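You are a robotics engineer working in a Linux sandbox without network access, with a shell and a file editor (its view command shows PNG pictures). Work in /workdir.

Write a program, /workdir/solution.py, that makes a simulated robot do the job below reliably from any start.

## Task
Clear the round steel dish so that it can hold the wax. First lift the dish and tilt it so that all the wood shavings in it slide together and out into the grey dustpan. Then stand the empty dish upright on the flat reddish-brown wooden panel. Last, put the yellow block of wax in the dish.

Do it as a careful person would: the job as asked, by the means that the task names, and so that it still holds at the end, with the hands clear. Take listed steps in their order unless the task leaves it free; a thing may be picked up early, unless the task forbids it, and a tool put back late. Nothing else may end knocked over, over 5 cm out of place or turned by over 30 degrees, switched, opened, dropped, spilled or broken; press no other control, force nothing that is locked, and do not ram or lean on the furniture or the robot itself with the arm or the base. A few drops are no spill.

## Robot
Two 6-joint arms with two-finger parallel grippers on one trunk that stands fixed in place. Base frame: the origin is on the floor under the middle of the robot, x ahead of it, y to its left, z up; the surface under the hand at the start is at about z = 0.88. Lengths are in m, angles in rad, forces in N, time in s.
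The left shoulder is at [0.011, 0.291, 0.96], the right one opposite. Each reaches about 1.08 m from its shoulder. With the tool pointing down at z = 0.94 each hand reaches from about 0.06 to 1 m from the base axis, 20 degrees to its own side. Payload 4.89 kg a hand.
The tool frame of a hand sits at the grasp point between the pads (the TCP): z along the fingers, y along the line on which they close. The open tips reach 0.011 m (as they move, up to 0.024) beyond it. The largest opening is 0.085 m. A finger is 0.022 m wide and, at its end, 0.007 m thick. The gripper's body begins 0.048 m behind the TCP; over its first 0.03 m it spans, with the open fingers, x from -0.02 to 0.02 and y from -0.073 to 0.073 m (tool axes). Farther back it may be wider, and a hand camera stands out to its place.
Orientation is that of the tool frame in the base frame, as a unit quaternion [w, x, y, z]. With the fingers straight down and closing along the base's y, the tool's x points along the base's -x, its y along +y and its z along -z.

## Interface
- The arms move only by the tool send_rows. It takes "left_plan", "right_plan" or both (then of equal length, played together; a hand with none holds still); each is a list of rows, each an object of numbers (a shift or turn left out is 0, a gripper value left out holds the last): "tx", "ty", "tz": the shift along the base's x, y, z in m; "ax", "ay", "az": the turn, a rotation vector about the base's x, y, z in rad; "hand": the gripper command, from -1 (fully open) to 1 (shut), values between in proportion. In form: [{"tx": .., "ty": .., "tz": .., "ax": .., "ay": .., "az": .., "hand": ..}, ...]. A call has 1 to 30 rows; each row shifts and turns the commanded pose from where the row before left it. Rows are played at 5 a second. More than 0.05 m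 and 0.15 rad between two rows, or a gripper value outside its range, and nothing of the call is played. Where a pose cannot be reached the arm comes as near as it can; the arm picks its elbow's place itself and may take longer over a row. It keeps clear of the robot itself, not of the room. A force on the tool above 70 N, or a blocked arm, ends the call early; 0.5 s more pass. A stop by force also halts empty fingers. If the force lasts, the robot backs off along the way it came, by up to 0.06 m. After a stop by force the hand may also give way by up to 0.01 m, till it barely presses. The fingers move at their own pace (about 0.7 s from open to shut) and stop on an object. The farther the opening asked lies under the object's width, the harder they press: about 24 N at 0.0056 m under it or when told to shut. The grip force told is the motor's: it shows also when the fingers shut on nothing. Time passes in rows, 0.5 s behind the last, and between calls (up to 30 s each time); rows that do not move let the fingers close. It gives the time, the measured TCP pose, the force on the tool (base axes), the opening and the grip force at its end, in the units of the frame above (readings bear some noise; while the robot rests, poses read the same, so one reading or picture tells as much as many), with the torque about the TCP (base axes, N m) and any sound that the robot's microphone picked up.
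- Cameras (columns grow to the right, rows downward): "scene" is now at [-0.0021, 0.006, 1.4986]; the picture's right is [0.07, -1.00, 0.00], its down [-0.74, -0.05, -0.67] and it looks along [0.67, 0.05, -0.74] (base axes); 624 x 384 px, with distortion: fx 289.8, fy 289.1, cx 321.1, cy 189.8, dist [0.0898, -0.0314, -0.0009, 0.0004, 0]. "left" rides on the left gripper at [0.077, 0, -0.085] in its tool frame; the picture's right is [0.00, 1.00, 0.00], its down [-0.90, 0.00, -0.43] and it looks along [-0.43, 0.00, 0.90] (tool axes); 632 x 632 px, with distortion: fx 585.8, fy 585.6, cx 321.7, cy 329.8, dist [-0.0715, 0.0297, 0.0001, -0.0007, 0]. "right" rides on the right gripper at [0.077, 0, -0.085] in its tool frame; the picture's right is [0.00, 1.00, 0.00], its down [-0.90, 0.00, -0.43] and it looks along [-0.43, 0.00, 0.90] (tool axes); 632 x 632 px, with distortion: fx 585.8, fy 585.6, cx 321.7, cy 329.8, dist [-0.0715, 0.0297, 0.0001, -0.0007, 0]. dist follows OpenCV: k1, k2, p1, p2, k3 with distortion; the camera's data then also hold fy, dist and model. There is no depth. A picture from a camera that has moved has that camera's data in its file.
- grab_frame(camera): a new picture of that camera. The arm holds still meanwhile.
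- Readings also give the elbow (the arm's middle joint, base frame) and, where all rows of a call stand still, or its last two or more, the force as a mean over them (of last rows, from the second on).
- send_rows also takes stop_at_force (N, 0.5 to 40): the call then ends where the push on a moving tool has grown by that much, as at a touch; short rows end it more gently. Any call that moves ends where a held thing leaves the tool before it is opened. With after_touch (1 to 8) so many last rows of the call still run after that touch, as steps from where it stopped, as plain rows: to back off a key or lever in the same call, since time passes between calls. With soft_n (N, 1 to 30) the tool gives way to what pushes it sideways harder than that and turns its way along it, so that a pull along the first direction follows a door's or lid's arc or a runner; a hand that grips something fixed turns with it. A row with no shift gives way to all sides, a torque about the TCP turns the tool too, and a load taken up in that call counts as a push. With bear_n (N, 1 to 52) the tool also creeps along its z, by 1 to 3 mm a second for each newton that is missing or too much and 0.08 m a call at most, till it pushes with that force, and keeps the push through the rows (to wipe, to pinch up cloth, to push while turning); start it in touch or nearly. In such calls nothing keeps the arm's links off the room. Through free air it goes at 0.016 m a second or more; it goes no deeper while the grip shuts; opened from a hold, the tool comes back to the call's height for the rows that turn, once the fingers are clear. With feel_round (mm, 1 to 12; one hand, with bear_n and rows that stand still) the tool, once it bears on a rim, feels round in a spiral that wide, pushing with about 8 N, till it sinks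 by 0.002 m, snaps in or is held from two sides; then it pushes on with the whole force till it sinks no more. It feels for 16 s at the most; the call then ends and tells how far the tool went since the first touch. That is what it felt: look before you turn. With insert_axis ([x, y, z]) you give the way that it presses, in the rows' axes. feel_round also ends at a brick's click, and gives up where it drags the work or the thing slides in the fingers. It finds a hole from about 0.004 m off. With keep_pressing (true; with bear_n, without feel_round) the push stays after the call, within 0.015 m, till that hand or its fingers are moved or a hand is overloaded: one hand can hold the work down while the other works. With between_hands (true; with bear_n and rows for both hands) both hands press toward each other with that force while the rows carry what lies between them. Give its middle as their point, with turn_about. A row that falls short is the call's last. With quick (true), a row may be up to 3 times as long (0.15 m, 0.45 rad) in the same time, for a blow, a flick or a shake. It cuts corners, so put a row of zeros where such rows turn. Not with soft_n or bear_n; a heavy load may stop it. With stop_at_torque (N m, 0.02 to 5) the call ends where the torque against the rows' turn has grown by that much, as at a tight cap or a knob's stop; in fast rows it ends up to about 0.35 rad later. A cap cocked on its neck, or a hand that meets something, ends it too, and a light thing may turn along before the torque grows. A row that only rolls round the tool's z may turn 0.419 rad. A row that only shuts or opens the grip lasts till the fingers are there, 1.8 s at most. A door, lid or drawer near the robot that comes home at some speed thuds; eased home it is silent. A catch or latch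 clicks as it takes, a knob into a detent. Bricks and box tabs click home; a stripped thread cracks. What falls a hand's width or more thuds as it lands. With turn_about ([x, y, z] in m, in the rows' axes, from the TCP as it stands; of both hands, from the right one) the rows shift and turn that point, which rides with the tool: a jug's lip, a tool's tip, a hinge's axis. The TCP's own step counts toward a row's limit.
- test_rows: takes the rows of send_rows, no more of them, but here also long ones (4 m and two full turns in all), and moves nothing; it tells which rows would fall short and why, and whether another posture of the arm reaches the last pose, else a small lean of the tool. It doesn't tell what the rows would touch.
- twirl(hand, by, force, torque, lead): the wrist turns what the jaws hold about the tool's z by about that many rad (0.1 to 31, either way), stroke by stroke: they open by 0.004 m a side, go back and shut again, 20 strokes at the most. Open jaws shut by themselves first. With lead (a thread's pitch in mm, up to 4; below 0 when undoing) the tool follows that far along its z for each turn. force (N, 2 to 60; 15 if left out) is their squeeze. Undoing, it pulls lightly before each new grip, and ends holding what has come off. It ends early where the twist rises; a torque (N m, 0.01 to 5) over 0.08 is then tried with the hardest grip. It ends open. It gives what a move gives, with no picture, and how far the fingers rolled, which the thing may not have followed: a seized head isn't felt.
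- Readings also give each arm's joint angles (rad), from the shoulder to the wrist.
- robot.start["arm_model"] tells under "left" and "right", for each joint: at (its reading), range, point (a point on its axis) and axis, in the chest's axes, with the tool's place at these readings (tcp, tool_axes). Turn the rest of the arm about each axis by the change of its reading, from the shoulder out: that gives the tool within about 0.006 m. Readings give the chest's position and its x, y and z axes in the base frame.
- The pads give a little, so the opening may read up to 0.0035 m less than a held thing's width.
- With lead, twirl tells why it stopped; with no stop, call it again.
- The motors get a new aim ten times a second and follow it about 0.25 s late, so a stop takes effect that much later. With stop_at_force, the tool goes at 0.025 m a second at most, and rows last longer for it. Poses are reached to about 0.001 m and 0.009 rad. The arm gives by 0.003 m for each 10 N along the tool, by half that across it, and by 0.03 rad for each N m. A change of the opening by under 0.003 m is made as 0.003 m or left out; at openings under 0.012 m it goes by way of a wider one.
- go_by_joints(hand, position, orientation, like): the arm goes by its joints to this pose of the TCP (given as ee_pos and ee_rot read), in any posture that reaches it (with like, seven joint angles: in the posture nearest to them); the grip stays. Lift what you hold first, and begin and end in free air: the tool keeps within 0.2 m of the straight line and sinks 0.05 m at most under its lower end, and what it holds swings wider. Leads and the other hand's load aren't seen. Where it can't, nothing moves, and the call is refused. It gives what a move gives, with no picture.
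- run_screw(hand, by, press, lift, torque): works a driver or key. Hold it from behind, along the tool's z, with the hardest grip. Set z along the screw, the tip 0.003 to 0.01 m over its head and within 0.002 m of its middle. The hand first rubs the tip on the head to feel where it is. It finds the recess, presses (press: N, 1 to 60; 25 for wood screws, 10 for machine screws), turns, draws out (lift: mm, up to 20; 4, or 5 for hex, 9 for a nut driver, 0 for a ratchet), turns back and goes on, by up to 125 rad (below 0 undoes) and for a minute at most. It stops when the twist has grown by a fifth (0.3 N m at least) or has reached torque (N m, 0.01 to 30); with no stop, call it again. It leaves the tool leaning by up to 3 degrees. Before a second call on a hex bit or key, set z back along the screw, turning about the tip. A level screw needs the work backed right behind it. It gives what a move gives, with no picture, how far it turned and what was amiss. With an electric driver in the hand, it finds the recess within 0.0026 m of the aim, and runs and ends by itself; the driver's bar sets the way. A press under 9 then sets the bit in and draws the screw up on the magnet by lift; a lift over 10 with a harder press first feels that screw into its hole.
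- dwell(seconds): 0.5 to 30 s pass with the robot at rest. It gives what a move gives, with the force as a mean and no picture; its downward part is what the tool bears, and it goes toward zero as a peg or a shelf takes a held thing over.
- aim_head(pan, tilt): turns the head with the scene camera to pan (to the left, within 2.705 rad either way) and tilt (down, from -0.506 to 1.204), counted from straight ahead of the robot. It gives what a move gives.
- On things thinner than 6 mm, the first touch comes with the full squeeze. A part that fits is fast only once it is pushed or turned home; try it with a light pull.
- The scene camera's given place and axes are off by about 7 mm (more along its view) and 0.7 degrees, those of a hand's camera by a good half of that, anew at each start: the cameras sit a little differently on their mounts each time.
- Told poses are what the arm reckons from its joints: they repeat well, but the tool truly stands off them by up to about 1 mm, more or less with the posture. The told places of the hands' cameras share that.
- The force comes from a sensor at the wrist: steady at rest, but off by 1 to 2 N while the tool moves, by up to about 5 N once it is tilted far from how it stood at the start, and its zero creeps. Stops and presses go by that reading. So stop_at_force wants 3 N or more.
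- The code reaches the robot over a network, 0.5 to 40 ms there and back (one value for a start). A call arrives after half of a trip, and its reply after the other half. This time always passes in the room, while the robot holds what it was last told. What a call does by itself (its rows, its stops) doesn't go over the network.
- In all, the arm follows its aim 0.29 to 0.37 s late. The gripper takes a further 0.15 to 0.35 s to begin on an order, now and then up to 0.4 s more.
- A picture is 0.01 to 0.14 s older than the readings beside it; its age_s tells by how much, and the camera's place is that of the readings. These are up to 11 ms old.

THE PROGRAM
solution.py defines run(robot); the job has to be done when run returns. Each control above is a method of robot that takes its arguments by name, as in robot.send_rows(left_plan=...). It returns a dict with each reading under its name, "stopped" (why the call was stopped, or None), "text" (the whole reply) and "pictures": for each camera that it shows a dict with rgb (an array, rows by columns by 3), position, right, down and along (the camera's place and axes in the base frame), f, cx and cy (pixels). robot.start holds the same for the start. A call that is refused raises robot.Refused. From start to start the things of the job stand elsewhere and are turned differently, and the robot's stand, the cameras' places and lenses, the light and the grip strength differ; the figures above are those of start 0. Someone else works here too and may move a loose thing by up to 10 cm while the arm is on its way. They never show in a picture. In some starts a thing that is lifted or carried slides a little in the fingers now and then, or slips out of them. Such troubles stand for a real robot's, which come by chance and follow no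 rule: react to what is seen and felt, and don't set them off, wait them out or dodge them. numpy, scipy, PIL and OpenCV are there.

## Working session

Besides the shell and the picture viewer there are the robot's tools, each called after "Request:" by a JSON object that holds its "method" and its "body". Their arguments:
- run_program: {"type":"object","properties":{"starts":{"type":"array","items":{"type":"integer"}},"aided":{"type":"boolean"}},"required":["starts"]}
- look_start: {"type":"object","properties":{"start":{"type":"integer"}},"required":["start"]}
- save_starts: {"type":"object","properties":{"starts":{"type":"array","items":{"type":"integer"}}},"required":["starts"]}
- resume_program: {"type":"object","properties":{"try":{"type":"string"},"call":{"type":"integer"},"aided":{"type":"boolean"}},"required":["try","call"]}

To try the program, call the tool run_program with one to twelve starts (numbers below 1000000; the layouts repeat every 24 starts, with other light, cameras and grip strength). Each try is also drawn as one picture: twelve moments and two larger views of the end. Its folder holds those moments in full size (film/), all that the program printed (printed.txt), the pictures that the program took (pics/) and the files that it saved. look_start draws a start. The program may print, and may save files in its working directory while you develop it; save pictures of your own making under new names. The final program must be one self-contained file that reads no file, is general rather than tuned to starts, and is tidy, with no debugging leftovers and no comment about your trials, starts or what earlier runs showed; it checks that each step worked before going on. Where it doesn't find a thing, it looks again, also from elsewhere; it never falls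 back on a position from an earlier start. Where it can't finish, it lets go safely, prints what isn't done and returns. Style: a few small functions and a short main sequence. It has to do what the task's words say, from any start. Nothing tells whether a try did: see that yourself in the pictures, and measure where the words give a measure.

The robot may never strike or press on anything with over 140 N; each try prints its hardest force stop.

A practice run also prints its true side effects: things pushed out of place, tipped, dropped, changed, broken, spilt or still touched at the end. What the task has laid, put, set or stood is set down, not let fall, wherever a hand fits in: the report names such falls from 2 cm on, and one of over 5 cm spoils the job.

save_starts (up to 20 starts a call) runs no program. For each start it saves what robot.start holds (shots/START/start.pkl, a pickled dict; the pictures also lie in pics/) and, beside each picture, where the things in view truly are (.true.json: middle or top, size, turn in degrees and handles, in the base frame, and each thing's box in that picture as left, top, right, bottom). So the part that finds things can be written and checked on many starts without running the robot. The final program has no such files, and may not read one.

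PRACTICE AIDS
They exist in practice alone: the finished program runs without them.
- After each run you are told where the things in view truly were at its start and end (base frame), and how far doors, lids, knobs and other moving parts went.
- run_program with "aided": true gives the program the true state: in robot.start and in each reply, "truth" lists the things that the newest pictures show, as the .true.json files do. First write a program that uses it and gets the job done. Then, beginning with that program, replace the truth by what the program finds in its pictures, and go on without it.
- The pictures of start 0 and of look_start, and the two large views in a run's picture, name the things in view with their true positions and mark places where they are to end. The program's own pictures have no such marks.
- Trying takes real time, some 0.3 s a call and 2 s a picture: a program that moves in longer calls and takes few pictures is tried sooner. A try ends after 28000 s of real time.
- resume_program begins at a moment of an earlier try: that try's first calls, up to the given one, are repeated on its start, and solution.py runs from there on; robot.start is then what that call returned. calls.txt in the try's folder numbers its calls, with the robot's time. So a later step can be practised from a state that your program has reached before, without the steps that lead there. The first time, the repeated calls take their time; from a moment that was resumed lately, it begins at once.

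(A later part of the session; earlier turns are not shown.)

```bash
cd /workdir; cat > summ.py <<'E'
import json,pickle,sys,glob
import numpy as np, cv2
for s in range(24):
    S=pickle.load(open(f'shots/{s}/start.pkl','rb'))
    th={}
    for c in ['scene','left','right']:
        for t in json.load(open(f'shots/{s}/pics/000_{c}.true.json'))['things']:
            th[(t['name'],tuple(t['centre']))]=t
    print('---',s,S['left_ee_pos'],S['right_ee_pos'],S['head pan, tilt'] if 'head pan, tilt' in S else '', S['pictures']['scene']['position'], S['text'].split('\n')[-3:])
    for t in th.values():
        print('   ',t['name'],t['centre'],t['size'],t['yaw'],t['tilt'],t['foot_top_z'],t.get('handles',''))
for k in range(4):
    ims=[cv2.imread(f'shots/{s}/pics/000_scene.png') for s in range(k*6,k*6+6)]
    for i,im in enumerate(ims): cv2.putText(im,str(k*6+i),(5,25),0,0.8,(0,0,255),2)
    cv2.imwrite(f'm{k}.png',np.vstack([np.hstack(ims[i:i+2]) for i in (0,2,4)]))
E
python3 summ.py
```

```text
--- 0 [0.3511, 0.1652, 1.2891] [0.4335, -0.1918, 1.2557] [0.072, 0.84] [-0.0021  0.006   1.4986] ['chest position: [-0.0001, 0.0, 0.9599]', 'chest axes: [[1.0, -0.0004, 0.0], [0.0004, 1.0, 0.0], [0.0, 0.0, 1.0]]', 'head pan, tilt: [0.072, 0.84]']
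    steel oil dish [0.821, -0.253, 0.9] [0.1, 0.098, 0.041] -53.0 0 [0.88, 0.921] 
    dustpan [0.513, -0.141, 0.912] [0.343, 0.245, 0.064] 159.0 0 [0.88, 0.944] [[0.624, -0.184, 0.929]]
    wood shaving [0.825, -0.27, 0.896] [0.021, 0.026, 0.023] -53.0 18 [0.88, 0.911] 
    wood shaving [0.81, -0.245, 0.893] [0.021, 0.018, 0.019] -51.0 52 [0.88, 0.907] 
    wood shaving [0.843, -0.238, 0.895] [0.021, 0.02, 0.022] -53.0 65 [0.881, 0.909] 
    cherry panel [0.871, 0.247, 0.889] [0.15, 0.22, 0.018] -99.0 0 [0.88, 0.898] 
    beeswax block [0.538, 0.22, 0.891] [0.06, 0.032, 0.022] 76.0 0 [0.88, 0.902] 
--- 1 [0.3659, 0.1282, 1.2648] [0.4172, -0.2251, 1.2501] [-0.152, 0.805] [-9.0000e-04 -1.3100e-02  1.5015e+00] ['chest position: [-0.0, 0.0, 0.9599]', 'chest axes: [[1.0, -0.0004, 0.0], [0.0004, 1.0, 0.0], [0.0, 0.0, 1.0]]', 'head pan, tilt: [-0.152, 0.805]']
    steel oil dish [0.788, -0.25, 0.9] [0.1, 0.098, 0.041] -55.0 0 [0.88, 0.921] 
    dustpan [0.461, -0.204, 0.912] [0.343, 0.245, 0.064] -88.0 0 [0.88, 0.944] [[0.457, -0.086, 0.929]]
    wood shaving [0.792, -0.267, 0.896] [0.021, 0.026, 0.023] -54.0 18 [0.88, 0.911] 
    wood shaving [0.777, -0.241, 0.893] [0.021, 0.018, 0.019] -53.0 52 [0.88, 0.907] 
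    wood shaving [0.81, -0.235, 0.895] [0.021, 0.02, 0.022] -55.0 65 [0.881, 0.909] 
    cherry panel [0.867, 0.108, 0.889] [0.15, 0.22, 0.018] 130.0 0 [0.88, 0.898] 
    beeswax block [0.683, 0.042, 0.891] [0.06, 0.032, 0.022] 70.0 0 [0.88, 0.902] 
    sanding block [0.51, 0.11, 0.895] [0.11, 0.062, 0.03] -100.0 0 [0.88, 0.91] 
--- 2 [0.457, 0.1278, 1.2048] [0.4404, -0.1752, 1.2435] [-0.209, 0.768] [-0.     -0.0183  1.5047] ['chest position: [0.0002, 0.0, 0.9599]', 'chest axes: [[1.0, -0.0004, 0.0], [0.0004, 1.0, 0.0], [0.0, 0.0, 1.0]]', 'head pan, tilt: [-0.209, 0.768]']
    steel oil dish [0.894, -0.164, 0.9] [0.1, 0.098, 0.041] -129.0 0 [0.88, 0.921] 
    dustpan [0.595, -0.109, 0.912] [0.343, 0.245, 0.064] -7.0 0 [0.88, 0.944] [[0.478, -0.095, 0.929]]
    wood shaving [0.879, -0.173, 0.896] [0.021, 0.026, 0.023] -129.0 18 [0.88, 0.911] 
    wood shaving [0.9, -0.152, 0.893] [0.021, 0.018, 0.019] -127.0 52 [0.88, 0.907] 
    wood shaving [0.914, -0.182, 0.895] [0.021, 0.02, 0.022] -129.0 65 [0.881, 0.909] 
    cherry panel [0.885, 0.044, 0.889] [0.15, 0.22, 0.018] -10.0 0 [0.88, 0.898] 
    beeswax block [0.835, 0.278, 0.891] [0.06, 0.032, 0.022] 20.0 0 [0.88, 0.902] 
    sanding block [0.56, 0.11, 0.895] [0.11, 0.062, 0.03] -100.0 0 [0.88, 0.91] 
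    diamond sharpening stone [0.55, 0.4, 0.893] [0.092, 0.235, 0.026] -179.0 0 [0.88, 0.906] 
    short pine board [0.373, 0.42, 0.89] [0.14, 0.4, 0.02] 180.0 0 [0.88, 0.9] 
--- 3 [0.3758, 0.0971, 1.2793] [0.4943, -0.2635, 1.2328] [-0.079, 0.791] [ 6.0000e-04 -6.9000e-03  1.5029e+00] ['chest position: [0.0, 0.0, 0.9599]', 'chest axes: [[1.0, -0.0004, 0.0], [0.0004, 1.0, 0.0], [0.0, 0.0, 1.0]]', 'head pan, tilt: [-0.079, 0.791]']
    steel oil dish [0.892, -0.152, 0.9] [0.1, 0.098, 0.041] -3.0 0 [0.88, 0.921] 
    dustpan [0.431, -0.21, 0.912] [0.343, 0.245, 0.064] 2.0 0 [0.88, 0.944] [[0.313, -0.215, 0.929]]
    wood shaving [0.907, -0.16, 0.896] [0.021, 0.026, 0.023] -3.0 18 [0.88, 0.911] 
    wood shaving [0.878, -0.155, 0.893] [0.021, 0.018, 0.019] -1.0 52 [0.88, 0.907] 
    wood shaving [0.894, -0.126, 0.895] [0.021, 0.02, 0.022] -3.0 65 [0.881, 0.909] 
    cherry panel [0.882, 0.163, 0.889] [0.15, 0.22, 0.018] 176.0 0 [0.88, 0.898] 
    beeswax block [0.807, 0.005, 0.891] [0.06, 0.032, 0.022] -5.0 0 [0.88, 0.902] 
    sanding block [0.51, 0.06, 0.895] [0.11, 0.062, 0.03] -100.0 0 [0.88, 0.91] 
--- 4 [0.3796, 0.0808, 1.279] [0.3289, -0.2051, 1.3066] [-0.169, 0.89] [-0.006  -0.0137  1.4944] ['chest position: [0.0001, 0.0001, 0.9599]', 'chest axes: [[1.0, -0.0004, 0.0], [0.0004, 1.0, 0.0], [0.0, 0.0, 1.0]]', 'head pan, tilt: [-0.169, 0.89]']
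    steel oil dish [0.836, -0.216, 0.9] [0.1, 0.098, 0.041] -108.0 0 [0.88, 0.921] 
    dustpan [0.383, -0.19, 0.912] [0.343, 0.245, 0.064] 48.0 0 [0.88, 0.944] [[0.304, -0.279, 0.929]]
    wood shaving [0.825, -0.23, 0.896] [0.021, 0.026, 0.023] -107.0 18 [0.88, 0.911] 
    wood shaving [0.837, -0.202, 0.893] [0.021, 0.018, 0.019] -106.0 52 [0.88, 0.907] 
    wood shaving [0.861, -0.225, 0.895] [0.021, 0.02, 0.022] -107.0 65 [0.881, 0.909] 
    cherry panel [0.862, 0.154, 0.889] [0.15, 0.22, 0.018] -154.0 0 [0.88, 0.898] 
    beeswax block [0.701, -0.103, 0.891] [0.06, 0.032, 0.022] 81.0 0 [0.88, 0.902] 
    sanding block [0.51, 0.11, 0.895] [0.11, 0.062, 0.03] -100.0 0 [0.88, 0.91] 
--- 5 [0.3401, 0.1866, 1.2913] [0.4557, -0.1316, 1.2293] [0.01, 0.843] [-2.0000e-03  8.0000e-04  1.4984e+00] ['chest position: [-0.0, -0.0001, 0.9599]', 'chest axes: [[1.0, -0.0004, 0.0], [0.0004, 1.0, 0.0], [0.0, 0.0, 1.0]]', 'head pan, tilt: [0.01, 0.843]']
    steel oil dish [0.838, 0.053, 0.9] [0.1, 0.098, 0.041] -172.0 0 [0.88, 0.921] 
    dustpan [0.411, -0.121, 0.912] [0.343, 0.245, 0.064] 90.0 0 [0.88, 0.944] [[0.41, -0.24, 0.929]]
    wood shaving [0.821, 0.057, 0.896] [0.021, 0.026, 0.023] -172.0 18 [0.88, 0.911] 
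    wood shaving [0.851, 0.058, 0.893] [0.021, 0.018, 0.019] -170.0 52 [0.88, 0.907] 
    wood shaving [0.841, 0.026, 0.895] [0.021, 0.02, 0.022] -172.0 65 [0.881, 0.909] 
    cherry panel [0.811, 0.267, 0.889] [0.15, 0.22, 0.018] -158.0 0 [0.88, 0.898] 
    beeswax block [0.697, -0.014, 0.891] [0.06, 0.032, 0.022] -115.0 0 [0.88, 0.902] 
    sanding block [0.51, 0.16, 0.895] [0.11, 0.062, 0.03] -100.0 0 [0.88, 0.91] 
--- 6 [0.3867, 0.2745, 1.2915] [0.4633, -0.1014, 1.2045] [-0.11, 0.939] [-0.0084 -0.0086  1.4905] ['chest position: [0.0001, 0.0002, 0.96]', 'chest axes: [[1.0, 0.0, 0.0], [0.0, 1.0, 0.0], [0.0, 0.0, 1.0]]', 'head pan, tilt: [-0.11, 0.939]']
    steel oil dish [0.491, 0.234, 0.9] [0.1, 0.098, 0.041] -125.0 0 [0.88, 0.921] 
    dustpan [0.713, 0.28, 0.912] [0.343, 0.245, 0.064] -93.0 0 [0.88, 0.944] [[0.719, 0.398, 0.929]]
    wood shaving [0.477, 0.225, 0.896] [0.021, 0.026, 0.023] -125.0 18 [0.88, 0.911] 
    wood shaving [0.496, 0.247, 0.893] [0.021, 0.018, 0.019] -123.0 52 [0.88, 0.907] 
    wood shaving [0.513, 0.218, 0.895] [0.021, 0.02, 0.022] -125.0 65 [0.881, 0.909] 
    cherry panel [0.271, -0.233, 0.889] [0.15, 0.22, 0.018] -95.0 0 [0.88, 0.898] 
    beeswax block [0.35, 0.083, 0.891] [0.06, 0.032, 0.022] 52.0 0 [0.88, 0.902] 
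    sanding block [0.64, -0.06, 0.895] [0.11, 0.062, 0.03] 80.0 0 [0.88, 0.91] 
    leather strop [0.521, -0.306, 0.888] [0.07, 0.298, 0.017] -1.0 0 [0.88, 0.897] 
    diamond sharpening stone [0.65, -0.35, 0.893] [0.092, 0.235, 0.026] 1.0 0 [0.88, 0.906] 
--- 7 [0.3684, 0.1224, 1.3091] [0.3307, -0.2042, 1.3295] [-0.314, 0.792] [-0.0035 -0.0268  1.5027] ['chest position: [0.0, 0.0001, 0.9599]', 'chest axes: [[1.0, -0.0004, 0.0], [0.0004, 1.0, 0.0], [0.0, 0.0, 1.0]]', 'head pan, tilt: [-0.314, 0.792]']
    steel oil dish [0.858, -0.282, 0.9] [0.1, 0.098, 0.041] 12.0 0 [0.88, 0.921] 
    dustpan [0.479, -0.197, 0.912] [0.343, 0.245, 0.064] -85.0 0 [0.88, 0.944] [[0.47, -0.078, 0.929]]
    wood shaving [0.875, -0.285, 0.896] [0.021, 0.026, 0.023] 12.0 18 [0.88, 0.911] 
    wood shaving [0.845, -0.289, 0.893] [0.021, 0.018, 0.019] 14.0 52 [0.88, 0.907] 
    wood shaving [0.853, -0.256, 0.895] [0.021, 0.02, 0.022] 12.0 65 [0.881, 0.909] 
    cherry panel [0.85, 0.06, 0.889] [0.15, 0.22, 0.018] -78.0 0 [0.88, 0.898] 
    beeswax block [0.669, 0.099, 0.891] [0.06, 0.032, 0.022] -135.0 0 [0.88, 0.902] 
    sanding block [0.51, 0.11, 0.895] [0.11, 0.062, 0.03] -100.0 0 [0.88, 0.91] 
--- 8 [0.3766, 0.0906, 1.275] [0.5037, -0.3168, 1.2285] [-0.229, 0.887] [-0.0067 -0.0184  1.4947] ['chest position: [-0.0002, -0.0, 0.96]', 'chest axes: [[1.0, -0.0004, 0.0], [0.0004, 1.0, 0.0], [0.0, 0.0, 1.0]]', 'head pan, tilt: [-0.229, 0.887]']
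    steel oil dish [0.866, -0.338, 0.9] [0.1, 0.098, 0.041] 22.0 0 [0.88, 0.921] 
    dustpan [0.389, -0.264, 0.912] [0.343, 0.245, 0.064] 44.0 0 [0.88, 0.944] [[0.304, -0.347, 0.929]]
    wood shaving [0.883, -0.338, 0.896] [0.021, 0.026, 0.023] 22.0 18 [0.88, 0.911] 
    wood shaving [0.855, -0.347, 0.893] [0.021, 0.018, 0.019] 24.0 52 [0.88, 0.907] 
    wood shaving [0.856, -0.313, 0.895] [0.021, 0.02, 0.022] 22.0 65 [0.881, 0.909] 
    cherry panel [0.831, 0.284, 0.889] [0.15, 0.22, 0.018] -131.0 0 [0.88, 0.898] 
    beeswax block [0.64, 0.098, 0.891] [0.06, 0.032, 0.022] 107.0 0 [0.88, 0.902] 
    sanding block [0.51, 0.06, 0.895] [0.11, 0.062, 0.03] -100.0 0 [0.88, 0.91] 
--- 9 [0.3809, 0.0739, 1.2425] [0.4176, -0.225, 1.2759] [-0.449, 0.97] [-0.0175 -0.033   1.4881] ['chest position: [-0.0003, 0.0001, 0.9599]', 'chest axes: [[1.0, -0.0004, 0.0], [0.0004, 1.0, 0.0], [0.0, 0.0, 1.0]]', 'head pan, tilt: [-0.449, 0.97]']
    steel oil dish [0.872, -0.209, 0.9] [0.1, 0.098, 0.041] 69.0 0 [0.88, 0.921] 
    dustpan [0.442, -0.21, 0.912] [0.343, 0.245, 0.064] 125.0 0 [0.88, 0.944] [[0.51, -0.307, 0.929]]
    wood shaving [0.884, -0.197, 0.896] [0.021, 0.026, 0.023] 69.0 18 [0.88, 0.911] 
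    wood shaving [0.87, -0.223, 0.893] [0.021, 0.018, 0.019] 71.0 52 [0.88, 0.907] 
    wood shaving [0.847, -0.199, 0.895] [0.021, 0.02, 0.022] 69.0 65 [0.881, 0.909] 
    cherry panel [0.878, 0.105, 0.889] [0.15, 0.22, 0.018] -90.0 0 [0.88, 0.898] 
    beeswax block [0.802, -0.064, 0.891] [0.06, 0.032, 0.022] 21.0 0 [0.88, 0.902] 
    sanding block [0.51, 0.11, 0.895] [0.11, 0.062, 0.03] -100.0 0 [0.88, 0.91] 
--- 10 [0.3619, 0.1403, 1.3221] [0.4357, -0.1862, 1.2298] [0.012, 0.908] [-5.900e-03  9.000e-04  1.493e+00] ['chest position: [0.0001, -0.0, 0.96]', 'chest axes: [[1.0, 0.0, 0.0], [0.0, 1.0, 0.0], [0.0, 0.0, 1.0]]', 'head pan, tilt: [0.012, 0.908]']
    steel oil dish [0.911, -0.246, 0.9] [0.1, 0.098, 0.041] 33.0 0 [0.88, 0.921] 
    dustpan [0.433, -0.146, 0.912] [0.343, 0.245, 0.064] 13.0 0 [0.88, 0.944] [[0.317, -0.173, 0.929]]
    wood shaving [0.928, -0.243, 0.896] [0.021, 0.026, 0.023] 33.0 18 [0.88, 0.911] 
    wood shaving [0.902, -0.256, 0.893] [0.021, 0.018, 0.019] 35.0 52 [0.88, 0.907] 
    wood shaving [0.897, -0.223, 0.895] [0.021, 0.02, 0.022] 33.0 65 [0.881, 0.909] 
    cherry panel [0.837, 0.049, 0.889] [0.15, 0.22, 0.018] -108.0 0 [0.88, 0.898] 
    beeswax block [0.759, 0.323, 0.891] [0.06, 0.032, 0.022] -107.0 0 [0.88, 0.902] 
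--- 11 [0.4669, 0.0836, 1.2046] [0.4135, -0.2325, 1.29] [0.03, 0.778] [0.0048 0.0027 1.5005] ['chest position: [0.0001, 0.0001, 0.9599]', 'chest axes: [[1.0, -0.0004, 0.0], [0.0004, 1.0, 0.0], [0.0, 0.0, 1.0]]', 'head pan, tilt: [0.03, 0.778]']
    steel oil dish [0.938, -0.258, 0.9] [0.1, 0.098, 0.041] 148.0 0 [0.88, 0.921] 
    dustpan [0.587, -0.192, 0.912] [0.343, 0.245, 0.064] -178.0 0 [0.88, 0.944] [[0.705, -0.188, 0.929]]
    wood shaving [0.928, -0.245, 0.896] [0.021, 0.026, 0.023] 148.0 18 [0.88, 0.911] 
    wood shaving [0.951, -0.262, 0.893] [0.021, 0.018, 0.019] 150.0 52 [0.88, 0.907] 
    wood shaving [0.923, -0.281, 0.895] [0.021, 0.02, 0.022] 148.0 65 [0.881, 0.909] 
    cherry panel [0.908, 0.068, 0.889] [0.15, 0.22, 0.018] -50.0 0 [0.88, 0.898] 
    beeswax block [0.746, 0.063, 0.891] [0.06, 0.032, 0.022] -89.0 0 [0.88, 0.902] 
    sanding block [0.56, 0.11, 0.895] [0.11, 0.062, 0.03] -100.0 0 [0.88, 0.91] 
--- 12 [0.3765, 0.0938, 1.2409] [0.4124, -0.234, 1.2793] [-0.262, 0.939] [-0.0105 -0.0203  1.4906] ['chest position: [-0.0, -0.0001, 0.9601]', 'chest axes: [[1.0, -0.0004, 0.0], [0.0004, 1.0, 0.0], [0.0, 0.0, 1.0]]', 'head pan, tilt: [-0.262, 0.939]']
    steel oil dish [0.771, -0.136, 0.9] [0.1, 0.098, 0.041] 170.0 0 [0.88, 0.921] 
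    dustpan [0.433, -0.198, 0.912] [0.343, 0.245, 0.064] 167.0 0 [0.88, 0.944] [[0.549, -0.224, 0.929]]
    wood shaving [0.756, -0.127, 0.896] [0.021, 0.026, 0.023] 170.0 18 [0.88, 0.911] 
    wood shaving [0.785, -0.135, 0.893] [0.021, 0.018, 0.019] 172.0 52 [0.88, 0.907] 
    wood shaving [0.766, -0.163, 0.895] [0.021, 0.02, 0.022] 170.0 65 [0.881, 0.909] 
    cherry panel [0.853, 0.103, 0.889] [0.15, 0.22, 0.018] -156.0 0 [0.88, 0.898] 
    beeswax block [0.69, 0.131, 0.891] [0.06, 0.032, 0.022] 37.0 0 [0.88, 0.902] 
    sanding block [0.51, 0.11, 0.895] [0.11, 0.062, 0.03] -100.0 0 [0.88, 0.91] 
--- 13 [0.4576, 0.1235, 1.205] [0.4075, -0.2429, 1.2757] [-0.188, 0.726] [ 0.0024 -0.0168  1.5085] ['chest position: [0.0001, 0.0001, 0.96]', 'chest axes: [[1.0, -0.0004, 0.0], [0.0004, 1.0, 0.0], [0.0, 0.0, 1.0]]', 'head pan, tilt: [-0.188, 0.726]']
    steel oil dish [0.914, -0.293, 0.9] [0.1, 0.098, 0.041] 96.0 0 [0.88, 0.921] 
    dustpan [0.493, -0.281, 0.912] [0.343, 0.245, 0.064] 159.0 0 [0.88, 0.944] [[0.604, -0.323, 0.929]]
    wood shaving [0.918, -0.277, 0.896] [0.021, 0.026, 0.023] 96.0 18 [0.88, 0.911] 
    wood shaving [0.919, -0.306, 0.893] [0.021, 0.018, 0.019] 98.0 52 [0.88, 0.907] 
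    wood shaving [0.887, -0.296, 0.895] [0.021, 0.02, 0.022] 96.0 65 [0.881, 0.909] 
    cherry panel [0.918, -0.095, 0.889] [0.15, 0.22, 0.018] -10.0 0 [0.88, 0.898] 
    beeswax block [0.527, 0.171, 0.891] [0.06, 0.032, 0.022] -43.0 0 [0.88, 0.902] 
    sanding block [0.56, 0.06, 0.895] [0.11, 0.062, 0.03] -100.0 0 [0.88, 0.91] 
    diamond sharpening stone [0.55, 0.35, 0.893] [0.092, 0.235, 0.026] -179.0 0 [0.88, 0.906] 
    short pine board [0.373, 0.37, 0.89] [0.14, 0.4, 0.02] 180.0 0 [0.88, 0.9] 
    leather strop [0.679, 0.306, 0.888] [0.07, 0.298, 0.017] 179.0 0 [0.88, 0.897] 
--- 14 [0.4521, 0.1434, 1.2047] [0.4998, -0.2543, 1.2385] [-0.218, 0.892] [-0.0069 -0.0176  1.4942] ['chest position: [0.0, -0.0, 0.9599]', 'chest axes: [[1.0, -0.0004, 0.0], [0.0004, 1.0, 0.0], [0.0, 0.0, 1.0]]', 'head pan, tilt: [-0.218, 0.892]']
    steel oil dish [0.608, -0.207, 0.9] [0.1, 0.098, 0.041] -93.0 0 [0.88, 0.921] 
    dustpan [0.355, -0.163, 0.912] [0.343, 0.245, 0.064] 65.0 0 [0.88, 0.944] [[0.306, -0.271, 0.929]]
    wood shaving [0.601, -0.223, 0.896] [0.021, 0.026, 0.023] -92.0 18 [0.88, 0.911] 
    wood shaving [0.606, -0.193, 0.893] [0.021, 0.018, 0.019] -92.0 52 [0.88, 0.907] 
    wood shaving [0.634, -0.209, 0.895] [0.021, 0.02, 0.022] -93.0 65 [0.881, 0.909] 
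    cherry panel [0.86, 0.28, 0.889] [0.15, 0.22, 0.018] 66.0 0 [0.88, 0.898] 
    beeswax block [0.816, 0.062, 0.891] [0.06, 0.032, 0.022] 4.0 0 [0.88, 0.902] 
    sanding block [0.51, 0.16, 0.895] [0.11, 0.062, 0.03] -100.0 0 [0.88, 0.91] 
    diamond sharpening stone [0.5, 0.45, 0.893] [0.092, 0.235, 0.026] -179.0 0 [0.88, 0.906] 
--- 15 [0.3638, 0.1335, 1.2877] [0.4394, -0.1776, 1.2523] [-0.241, 0.862] [-0.0056 -0.0197  1.4967] ['chest position: [0.0, 0.0001, 0.9599]', 'chest axes: [[1.0, -0.0004, 0.0], [0.0004, 1.0, 0.0], [0.0, 0.0, 1.0]]', 'head pan, tilt: [-0.241, 0.862]']
    steel oil dish [0.741, -0.16, 0.9] [0.1, 0.098, 0.041] 176.0 0 [0.88, 0.921] 
    dustpan [0.416, -0.121, 0.912] [0.343, 0.245, 0.064] 74.0 0 [0.88, 0.944] [[0.384, -0.235, 0.929]]
    wood shaving [0.725, -0.153, 0.896] [0.021, 0.026, 0.023] 177.0 18 [0.88, 0.911] 
    wood shaving [0.755, -0.158, 0.893] [0.021, 0.018, 0.019] 178.0 52 [0.88, 0.907] 
    wood shaving [0.739, -0.187, 0.895] [0.021, 0.02, 0.022] 176.0 65 [0.881, 0.909] 
    cherry panel [0.837, 0.192, 0.889] [0.15, 0.22, 0.018] -25.0 0 [0.88, 0.898] 
    beeswax block [0.702, -0.036, 0.891] [0.06, 0.032, 0.022] 157.0 0 [0.88, 0.902] 
    sanding block [0.51, 0.16, 0.895] [0.11, 0.062, 0.03] -100.0 0 [0.88, 0.91] 
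--- 16 [0.3695, 0.1182, 1.3159] [0.346, -0.1757, 1.3118] [-0.239, 0.813] [-0.0028 -0.0203  1.5009] ['chest position: [0.0001, -0.0001, 0.9601]', 'chest axes: [[1.0, 0.0, 0.0], [0.0, 1.0, 0.0], [0.0, 0.0, 1.0]]', 'head pan, tilt: [-0.239, 0.813]']
    steel oil dish [0.757, -0.239, 0.9] [0.1, 0.098, 0.041] -83.0 0 [0.88, 0.921] 
    dustpan [0.401, -0.179, 0.912] [0.343, 0.245, 0.064] 92.0 0 [0.88, 0.944] [[0.406, -0.297, 0.929]]
    wood shaving [0.753, -0.256, 0.896] [0.021, 0.026, 0.023] -83.0 18 [0.88, 0.911] 
    wood shaving [0.752, -0.226, 0.893] [0.021, 0.018, 0.019] -81.0 52 [0.88, 0.907] 
    wood shaving [0.784, -0.236, 0.895] [0.021, 0.02, 0.022] -83.0 65 [0.881, 0.909] 
    cherry panel [0.731, -0.042, 0.889] [0.15, 0.22, 0.018] 61.0 0 [0.88, 0.898] 
    beeswax block [0.859, 0.167, 0.891] [0.06, 0.032, 0.022] 69.0 0 [0.88, 0.902] 
    sanding block [0.51, 0.16, 0.895] [0.11, 0.062, 0.03] -100.0 0 [0.88, 0.91] 
--- 17 [0.3584, 0.1493, 1.324] [0.4293, -0.2012, 1.242] [-0.122, 0.937] [-0.0083 -0.0096  1.4908] ['chest position: [0.0002, -0.0001, 0.96]', 'chest axes: [[1.0, -0.0004, 0.0], [0.0004, 1.0, 0.0], [0.0, 0.0, 1.0]]', 'head pan, tilt: [-0.122, 0.937]']
    steel oil dish [0.865, -0.197, 0.9] [0.1, 0.098, 0.041] 81.0 0 [0.88, 0.921] 
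    dustpan [0.522, -0.118, 0.912] [0.343, 0.245, 0.064] -29.0 0 [0.88, 0.944] [[0.418, -0.061, 0.929]]
    wood shaving [0.874, -0.183, 0.896] [0.021, 0.026, 0.023] 82.0 18 [0.88, 0.911] 
    wood shaving [0.866, -0.211, 0.893] [0.021, 0.018, 0.019] 83.0 52 [0.88, 0.907] 
    wood shaving [0.839, -0.193, 0.895] [0.021, 0.02, 0.022] 82.0 65 [0.881, 0.909] 
    cherry panel [0.85, 0.343, 0.889] [0.15, 0.22, 0.018] -48.0 0 [0.88, 0.898] 
    beeswax block [0.84, 0.153, 0.891] [0.06, 0.032, 0.022] -41.0 0 [0.88, 0.902] 
--- 18 [0.3693, 0.1188, 1.2719] [0.4098, -0.2385, 1.2626] [-0.284, 0.731] [ 2.0000e-04 -2.5100e-02  1.5081e+00] ['chest position: [0.0, -0.0, 0.9598]', 'chest axes: [[1.0, -0.0004, 0.0], [0.0004, 1.0, 0.0], [0.0, 0.0, 1.0]]', 'head pan, tilt: [-0.284, 0.731]']
    steel oil dish [0.81, -0.253, 0.9] [0.1, 0.098, 0.041] 59.0 0 [0.88, 0.921] 
    dustpan [0.55, -0.245, 0.912] [0.343, 0.245, 0.064] -66.0 0 [0.88, 0.944] [[0.502, -0.136, 0.929]]
    wood shaving [0.823, -0.243, 0.896] [0.021, 0.026, 0.023] 59.0 18 [0.88, 0.911] 
    wood shaving [0.806, -0.267, 0.893] [0.021, 0.018, 0.019] 61.0 52 [0.88, 0.907] 
    wood shaving [0.787, -0.239, 0.895] [0.021, 0.02, 0.022] 59.0 65 [0.881, 0.909] 
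    cherry panel [0.931, 0.219, 0.889] [0.15, 0.22, 0.018] 171.0 0 [0.88, 0.898] 
    beeswax block [0.782, -0.075, 0.891] [0.06, 0.032, 0.022] 139.0 0 [0.88, 0.902] 
    sanding block [0.56, 0.06, 0.895] [0.11, 0.062, 0.03] -100.0 0 [0.88, 0.91] 
--- 19 [0.3826, 0.0645, 1.2539] [0.3516, -0.1642, 1.3133] [-0.386, 0.82] [-0.0071 -0.0321  1.5002] ['chest position: [0.0002, -0.0, 0.9599]', 'chest axes: [[1.0, 0.0, 0.0], [0.0, 1.0, 0.0], [0.0, 0.0, 1.0]]', 'head pan, tilt: [-0.386, 0.82]']
    steel oil dish [0.914, -0.2, 0.9] [0.1, 0.098, 0.041] 166.0 0 [0.88, 0.921] 
    dustpan [0.411, -0.201, 0.912] [0.343, 0.245, 0.064] 87.0 0 [0.88, 0.944] [[0.404, -0.319, 0.929]]
    wood shaving [0.9, -0.19, 0.896] [0.021, 0.026, 0.023] 166.0 18 [0.88, 0.911] 
    wood shaving [0.928, -0.2, 0.893] [0.021, 0.018, 0.019] 168.0 52 [0.88, 0.907] 
    wood shaving [0.907, -0.226, 0.895] [0.021, 0.02, 0.022] 166.0 65 [0.881, 0.909] 
    cherry panel [0.797, 0.001, 0.889] [0.15, 0.22, 0.018] -173.0 0 [0.88, 0.898] 
    beeswax block [0.64, 0.1, 0.891] [0.06, 0.032, 0.022] -180.0 0 [0.88, 0.902] 
    sanding block [0.51, 0.11, 0.895] [0.11, 0.062, 0.03] -100.0 0 [0.88, 0.91] 
--- 20 [0.4668, 0.3099, 1.2324] [0.376, -0.099, 1.2555] [0.131, 0.745] [0.0023 0.0117 1.5068] ['chest position: [0.0001, 0.0, 0.9599]', 'chest axes: [[1.0, -0.0004, 0.0], [0.0004, 1.0, 0.0], [0.0, 0.0, 1.0]]', 'head pan, tilt: [0.131, 0.745]']
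    steel oil dish [0.845, 0.103, 0.9] [0.1, 0.098, 0.041] -50.0 0 [0.88, 0.921] 
    dustpan [0.581, -0.141, 0.912] [0.343, 0.245, 0.064] 96.0 0 [0.88, 0.944] [[0.593, -0.259, 0.929]]
    wood shaving [0.85, 0.086, 0.896] [0.021, 0.026, 0.023] -50.0 18 [0.88, 0.911] 
    wood shaving [0.834, 0.111, 0.893] [0.021, 0.018, 0.019] -48.0 52 [0.88, 0.907] 
    wood shaving [0.866, 0.119, 0.895] [0.021, 0.02, 0.022] -50.0 65 [0.881, 0.909] 
    cherry panel [0.844, 0.365, 0.889] [0.15, 0.22, 0.018] -144.0 0 [0.88, 0.898] 
    beeswax block [0.767, -0.014, 0.891] [0.06, 0.032, 0.022] 164.0 0 [0.88, 0.902] 
    diamond sharpening stone [0.5, 0.45, 0.893] [0.092, 0.235, 0.026] -179.0 0 [0.88, 0.906] 
    sanding block [0.51, 0.16, 0.895] [0.11, 0.062, 0.03] -100.0 0 [0.88, 0.91] 
    leather strop [0.629, 0.406, 0.888] [0.07, 0.298, 0.017] 179.0 0 [0.88, 0.897] 
    short pine board [0.323, 0.47, 0.89] [0.14, 0.4, 0.02] 180.0 0 [0.88, 0.9] 
--- 21 [0.3534, 0.1603, 1.2985] [0.4219, -0.2157, 1.2846] [-0.206, 0.864] [-0.0049 -0.017   1.4966] ['chest position: [0.0001, 0.0002, 0.96]', 'chest axes: [[1.0, -0.0004, 0.0], [0.0004, 1.0, 0.0], [0.0, 0.0, 1.0]]', 'head pan, tilt: [-0.206, 0.864]']
    steel oil dish [0.811, -0.175, 0.9] [0.1, 0.098, 0.041] 159.0 0 [0.88, 0.921] 
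    dustpan [0.311, -0.08, 0.912] [0.343, 0.245, 0.064] -85.0 0 [0.88, 0.944] [[0.301, 0.038, 0.929]]
    wood shaving [0.798, -0.164, 0.896] [0.021, 0.026, 0.023] 160.0 18 [0.88, 0.911] 
    wood shaving [0.825, -0.177, 0.893] [0.021, 0.018, 0.019] 161.0 52 [0.88, 0.907] 
    wood shaving [0.801, -0.2, 0.895] [0.021, 0.02, 0.022] 159.0 65 [0.881, 0.909] 
    cherry panel [0.818, 0.191, 0.889] [0.15, 0.22, 0.018] 18.0 0 [0.88, 0.898] 
    beeswax block [0.778, 0.012, 0.891] [0.06, 0.032, 0.022] -174.0 0 [0.88, 0.902] 
    sanding block [0.51, 0.16, 0.895] [0.11, 0.062, 0.03] -100.0 0 [0.88, 0.91] 
--- 22 [0.3761, 0.097, 1.2716] [0.3815, -0.2809, 1.3321] [-0.394, 0.838] [-0.0082 -0.0324  1.4988] ['chest position: [-0.0, 0.0, 0.96]', 'chest axes: [[1.0, 0.0, 0.0], [0.0, 1.0, 0.0], [0.0, 0.0, 1.0]]', 'head pan, tilt: [-0.394, 0.838]']
    steel oil dish [0.87, -0.323, 0.9] [0.1, 0.098, 0.041] -77.0 0 [0.88, 0.921] 
    dustpan [0.492, -0.251, 0.912] [0.343, 0.245, 0.064] -44.0 0 [0.88, 0.944] [[0.407, -0.169, 0.929]]
    wood shaving [0.867, -0.34, 0.896] [0.021, 0.026, 0.023] -77.0 18 [0.88, 0.911] 
    wood shaving [0.864, -0.311, 0.893] [0.021, 0.018, 0.019] -75.0 52 [0.88, 0.907] 
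    wood shaving [0.896, -0.318, 0.895] [0.021, 0.02, 0.022] -77.0 65 [0.881, 0.909] 
    cherry panel [0.848, 0.118, 0.889] [0.15, 0.22, 0.018] -101.0 0 [0.88, 0.898] 
    beeswax block [0.662, 0.017, 0.891] [0.06, 0.032, 0.022] -67.0 0 [0.88, 0.902] 
    sanding block [0.51, 0.06, 0.895] [0.11, 0.062, 0.03] -100.0 0 [0.88, 0.91] 
--- 23 [0.3754, 0.0977, 1.2803] [0.3522, -0.1628, 1.2978] [-0.031, 0.824] [-1.1e-03 -2.6e-03  1.5e+00] ['chest position: [0.0, 0.0, 0.9599]', 'chest axes: [[1.0, 0.0, 0.0], [0.0, 1.0, 0.0], [0.0, 0.0, 1.0]]', 'head pan, tilt: [-0.031, 0.824]']
    steel oil dish [0.776, -0.212, 0.9] [0.1, 0.098, 0.041] 164.0 0 [0.88, 0.921] 
    dustpan [0.403, -0.095, 0.912] [0.343, 0.245, 0.064] 178.0 0 [0.88, 0.944] [[0.521, -0.098, 0.929]]
    wood shaving [0.762, -0.202, 0.896] [0.021, 0.026, 0.023] 164.0 18 [0.88, 0.911] 
    wood shaving [0.79, -0.212, 0.893] [0.021, 0.018, 0.019] 166.0 52 [0.88, 0.907] 
    wood shaving [0.768, -0.238, 0.895] [0.021, 0.02, 0.022] 164.0 65 [0.881, 0.909] 
    cherry panel [0.86, 0.25, 0.889] [0.15, 0.22, 0.018] 153.0 0 [0.88, 0.898] 
    beeswax block [0.681, 0.074, 0.891] [0.06, 0.032, 0.022] -69.0 0 [0.88, 0.902] 
    sanding block [0.51, 0.11, 0.895] [0.11, 0.062, 0.03] -100.0 0 [0.88, 0.91] 
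```

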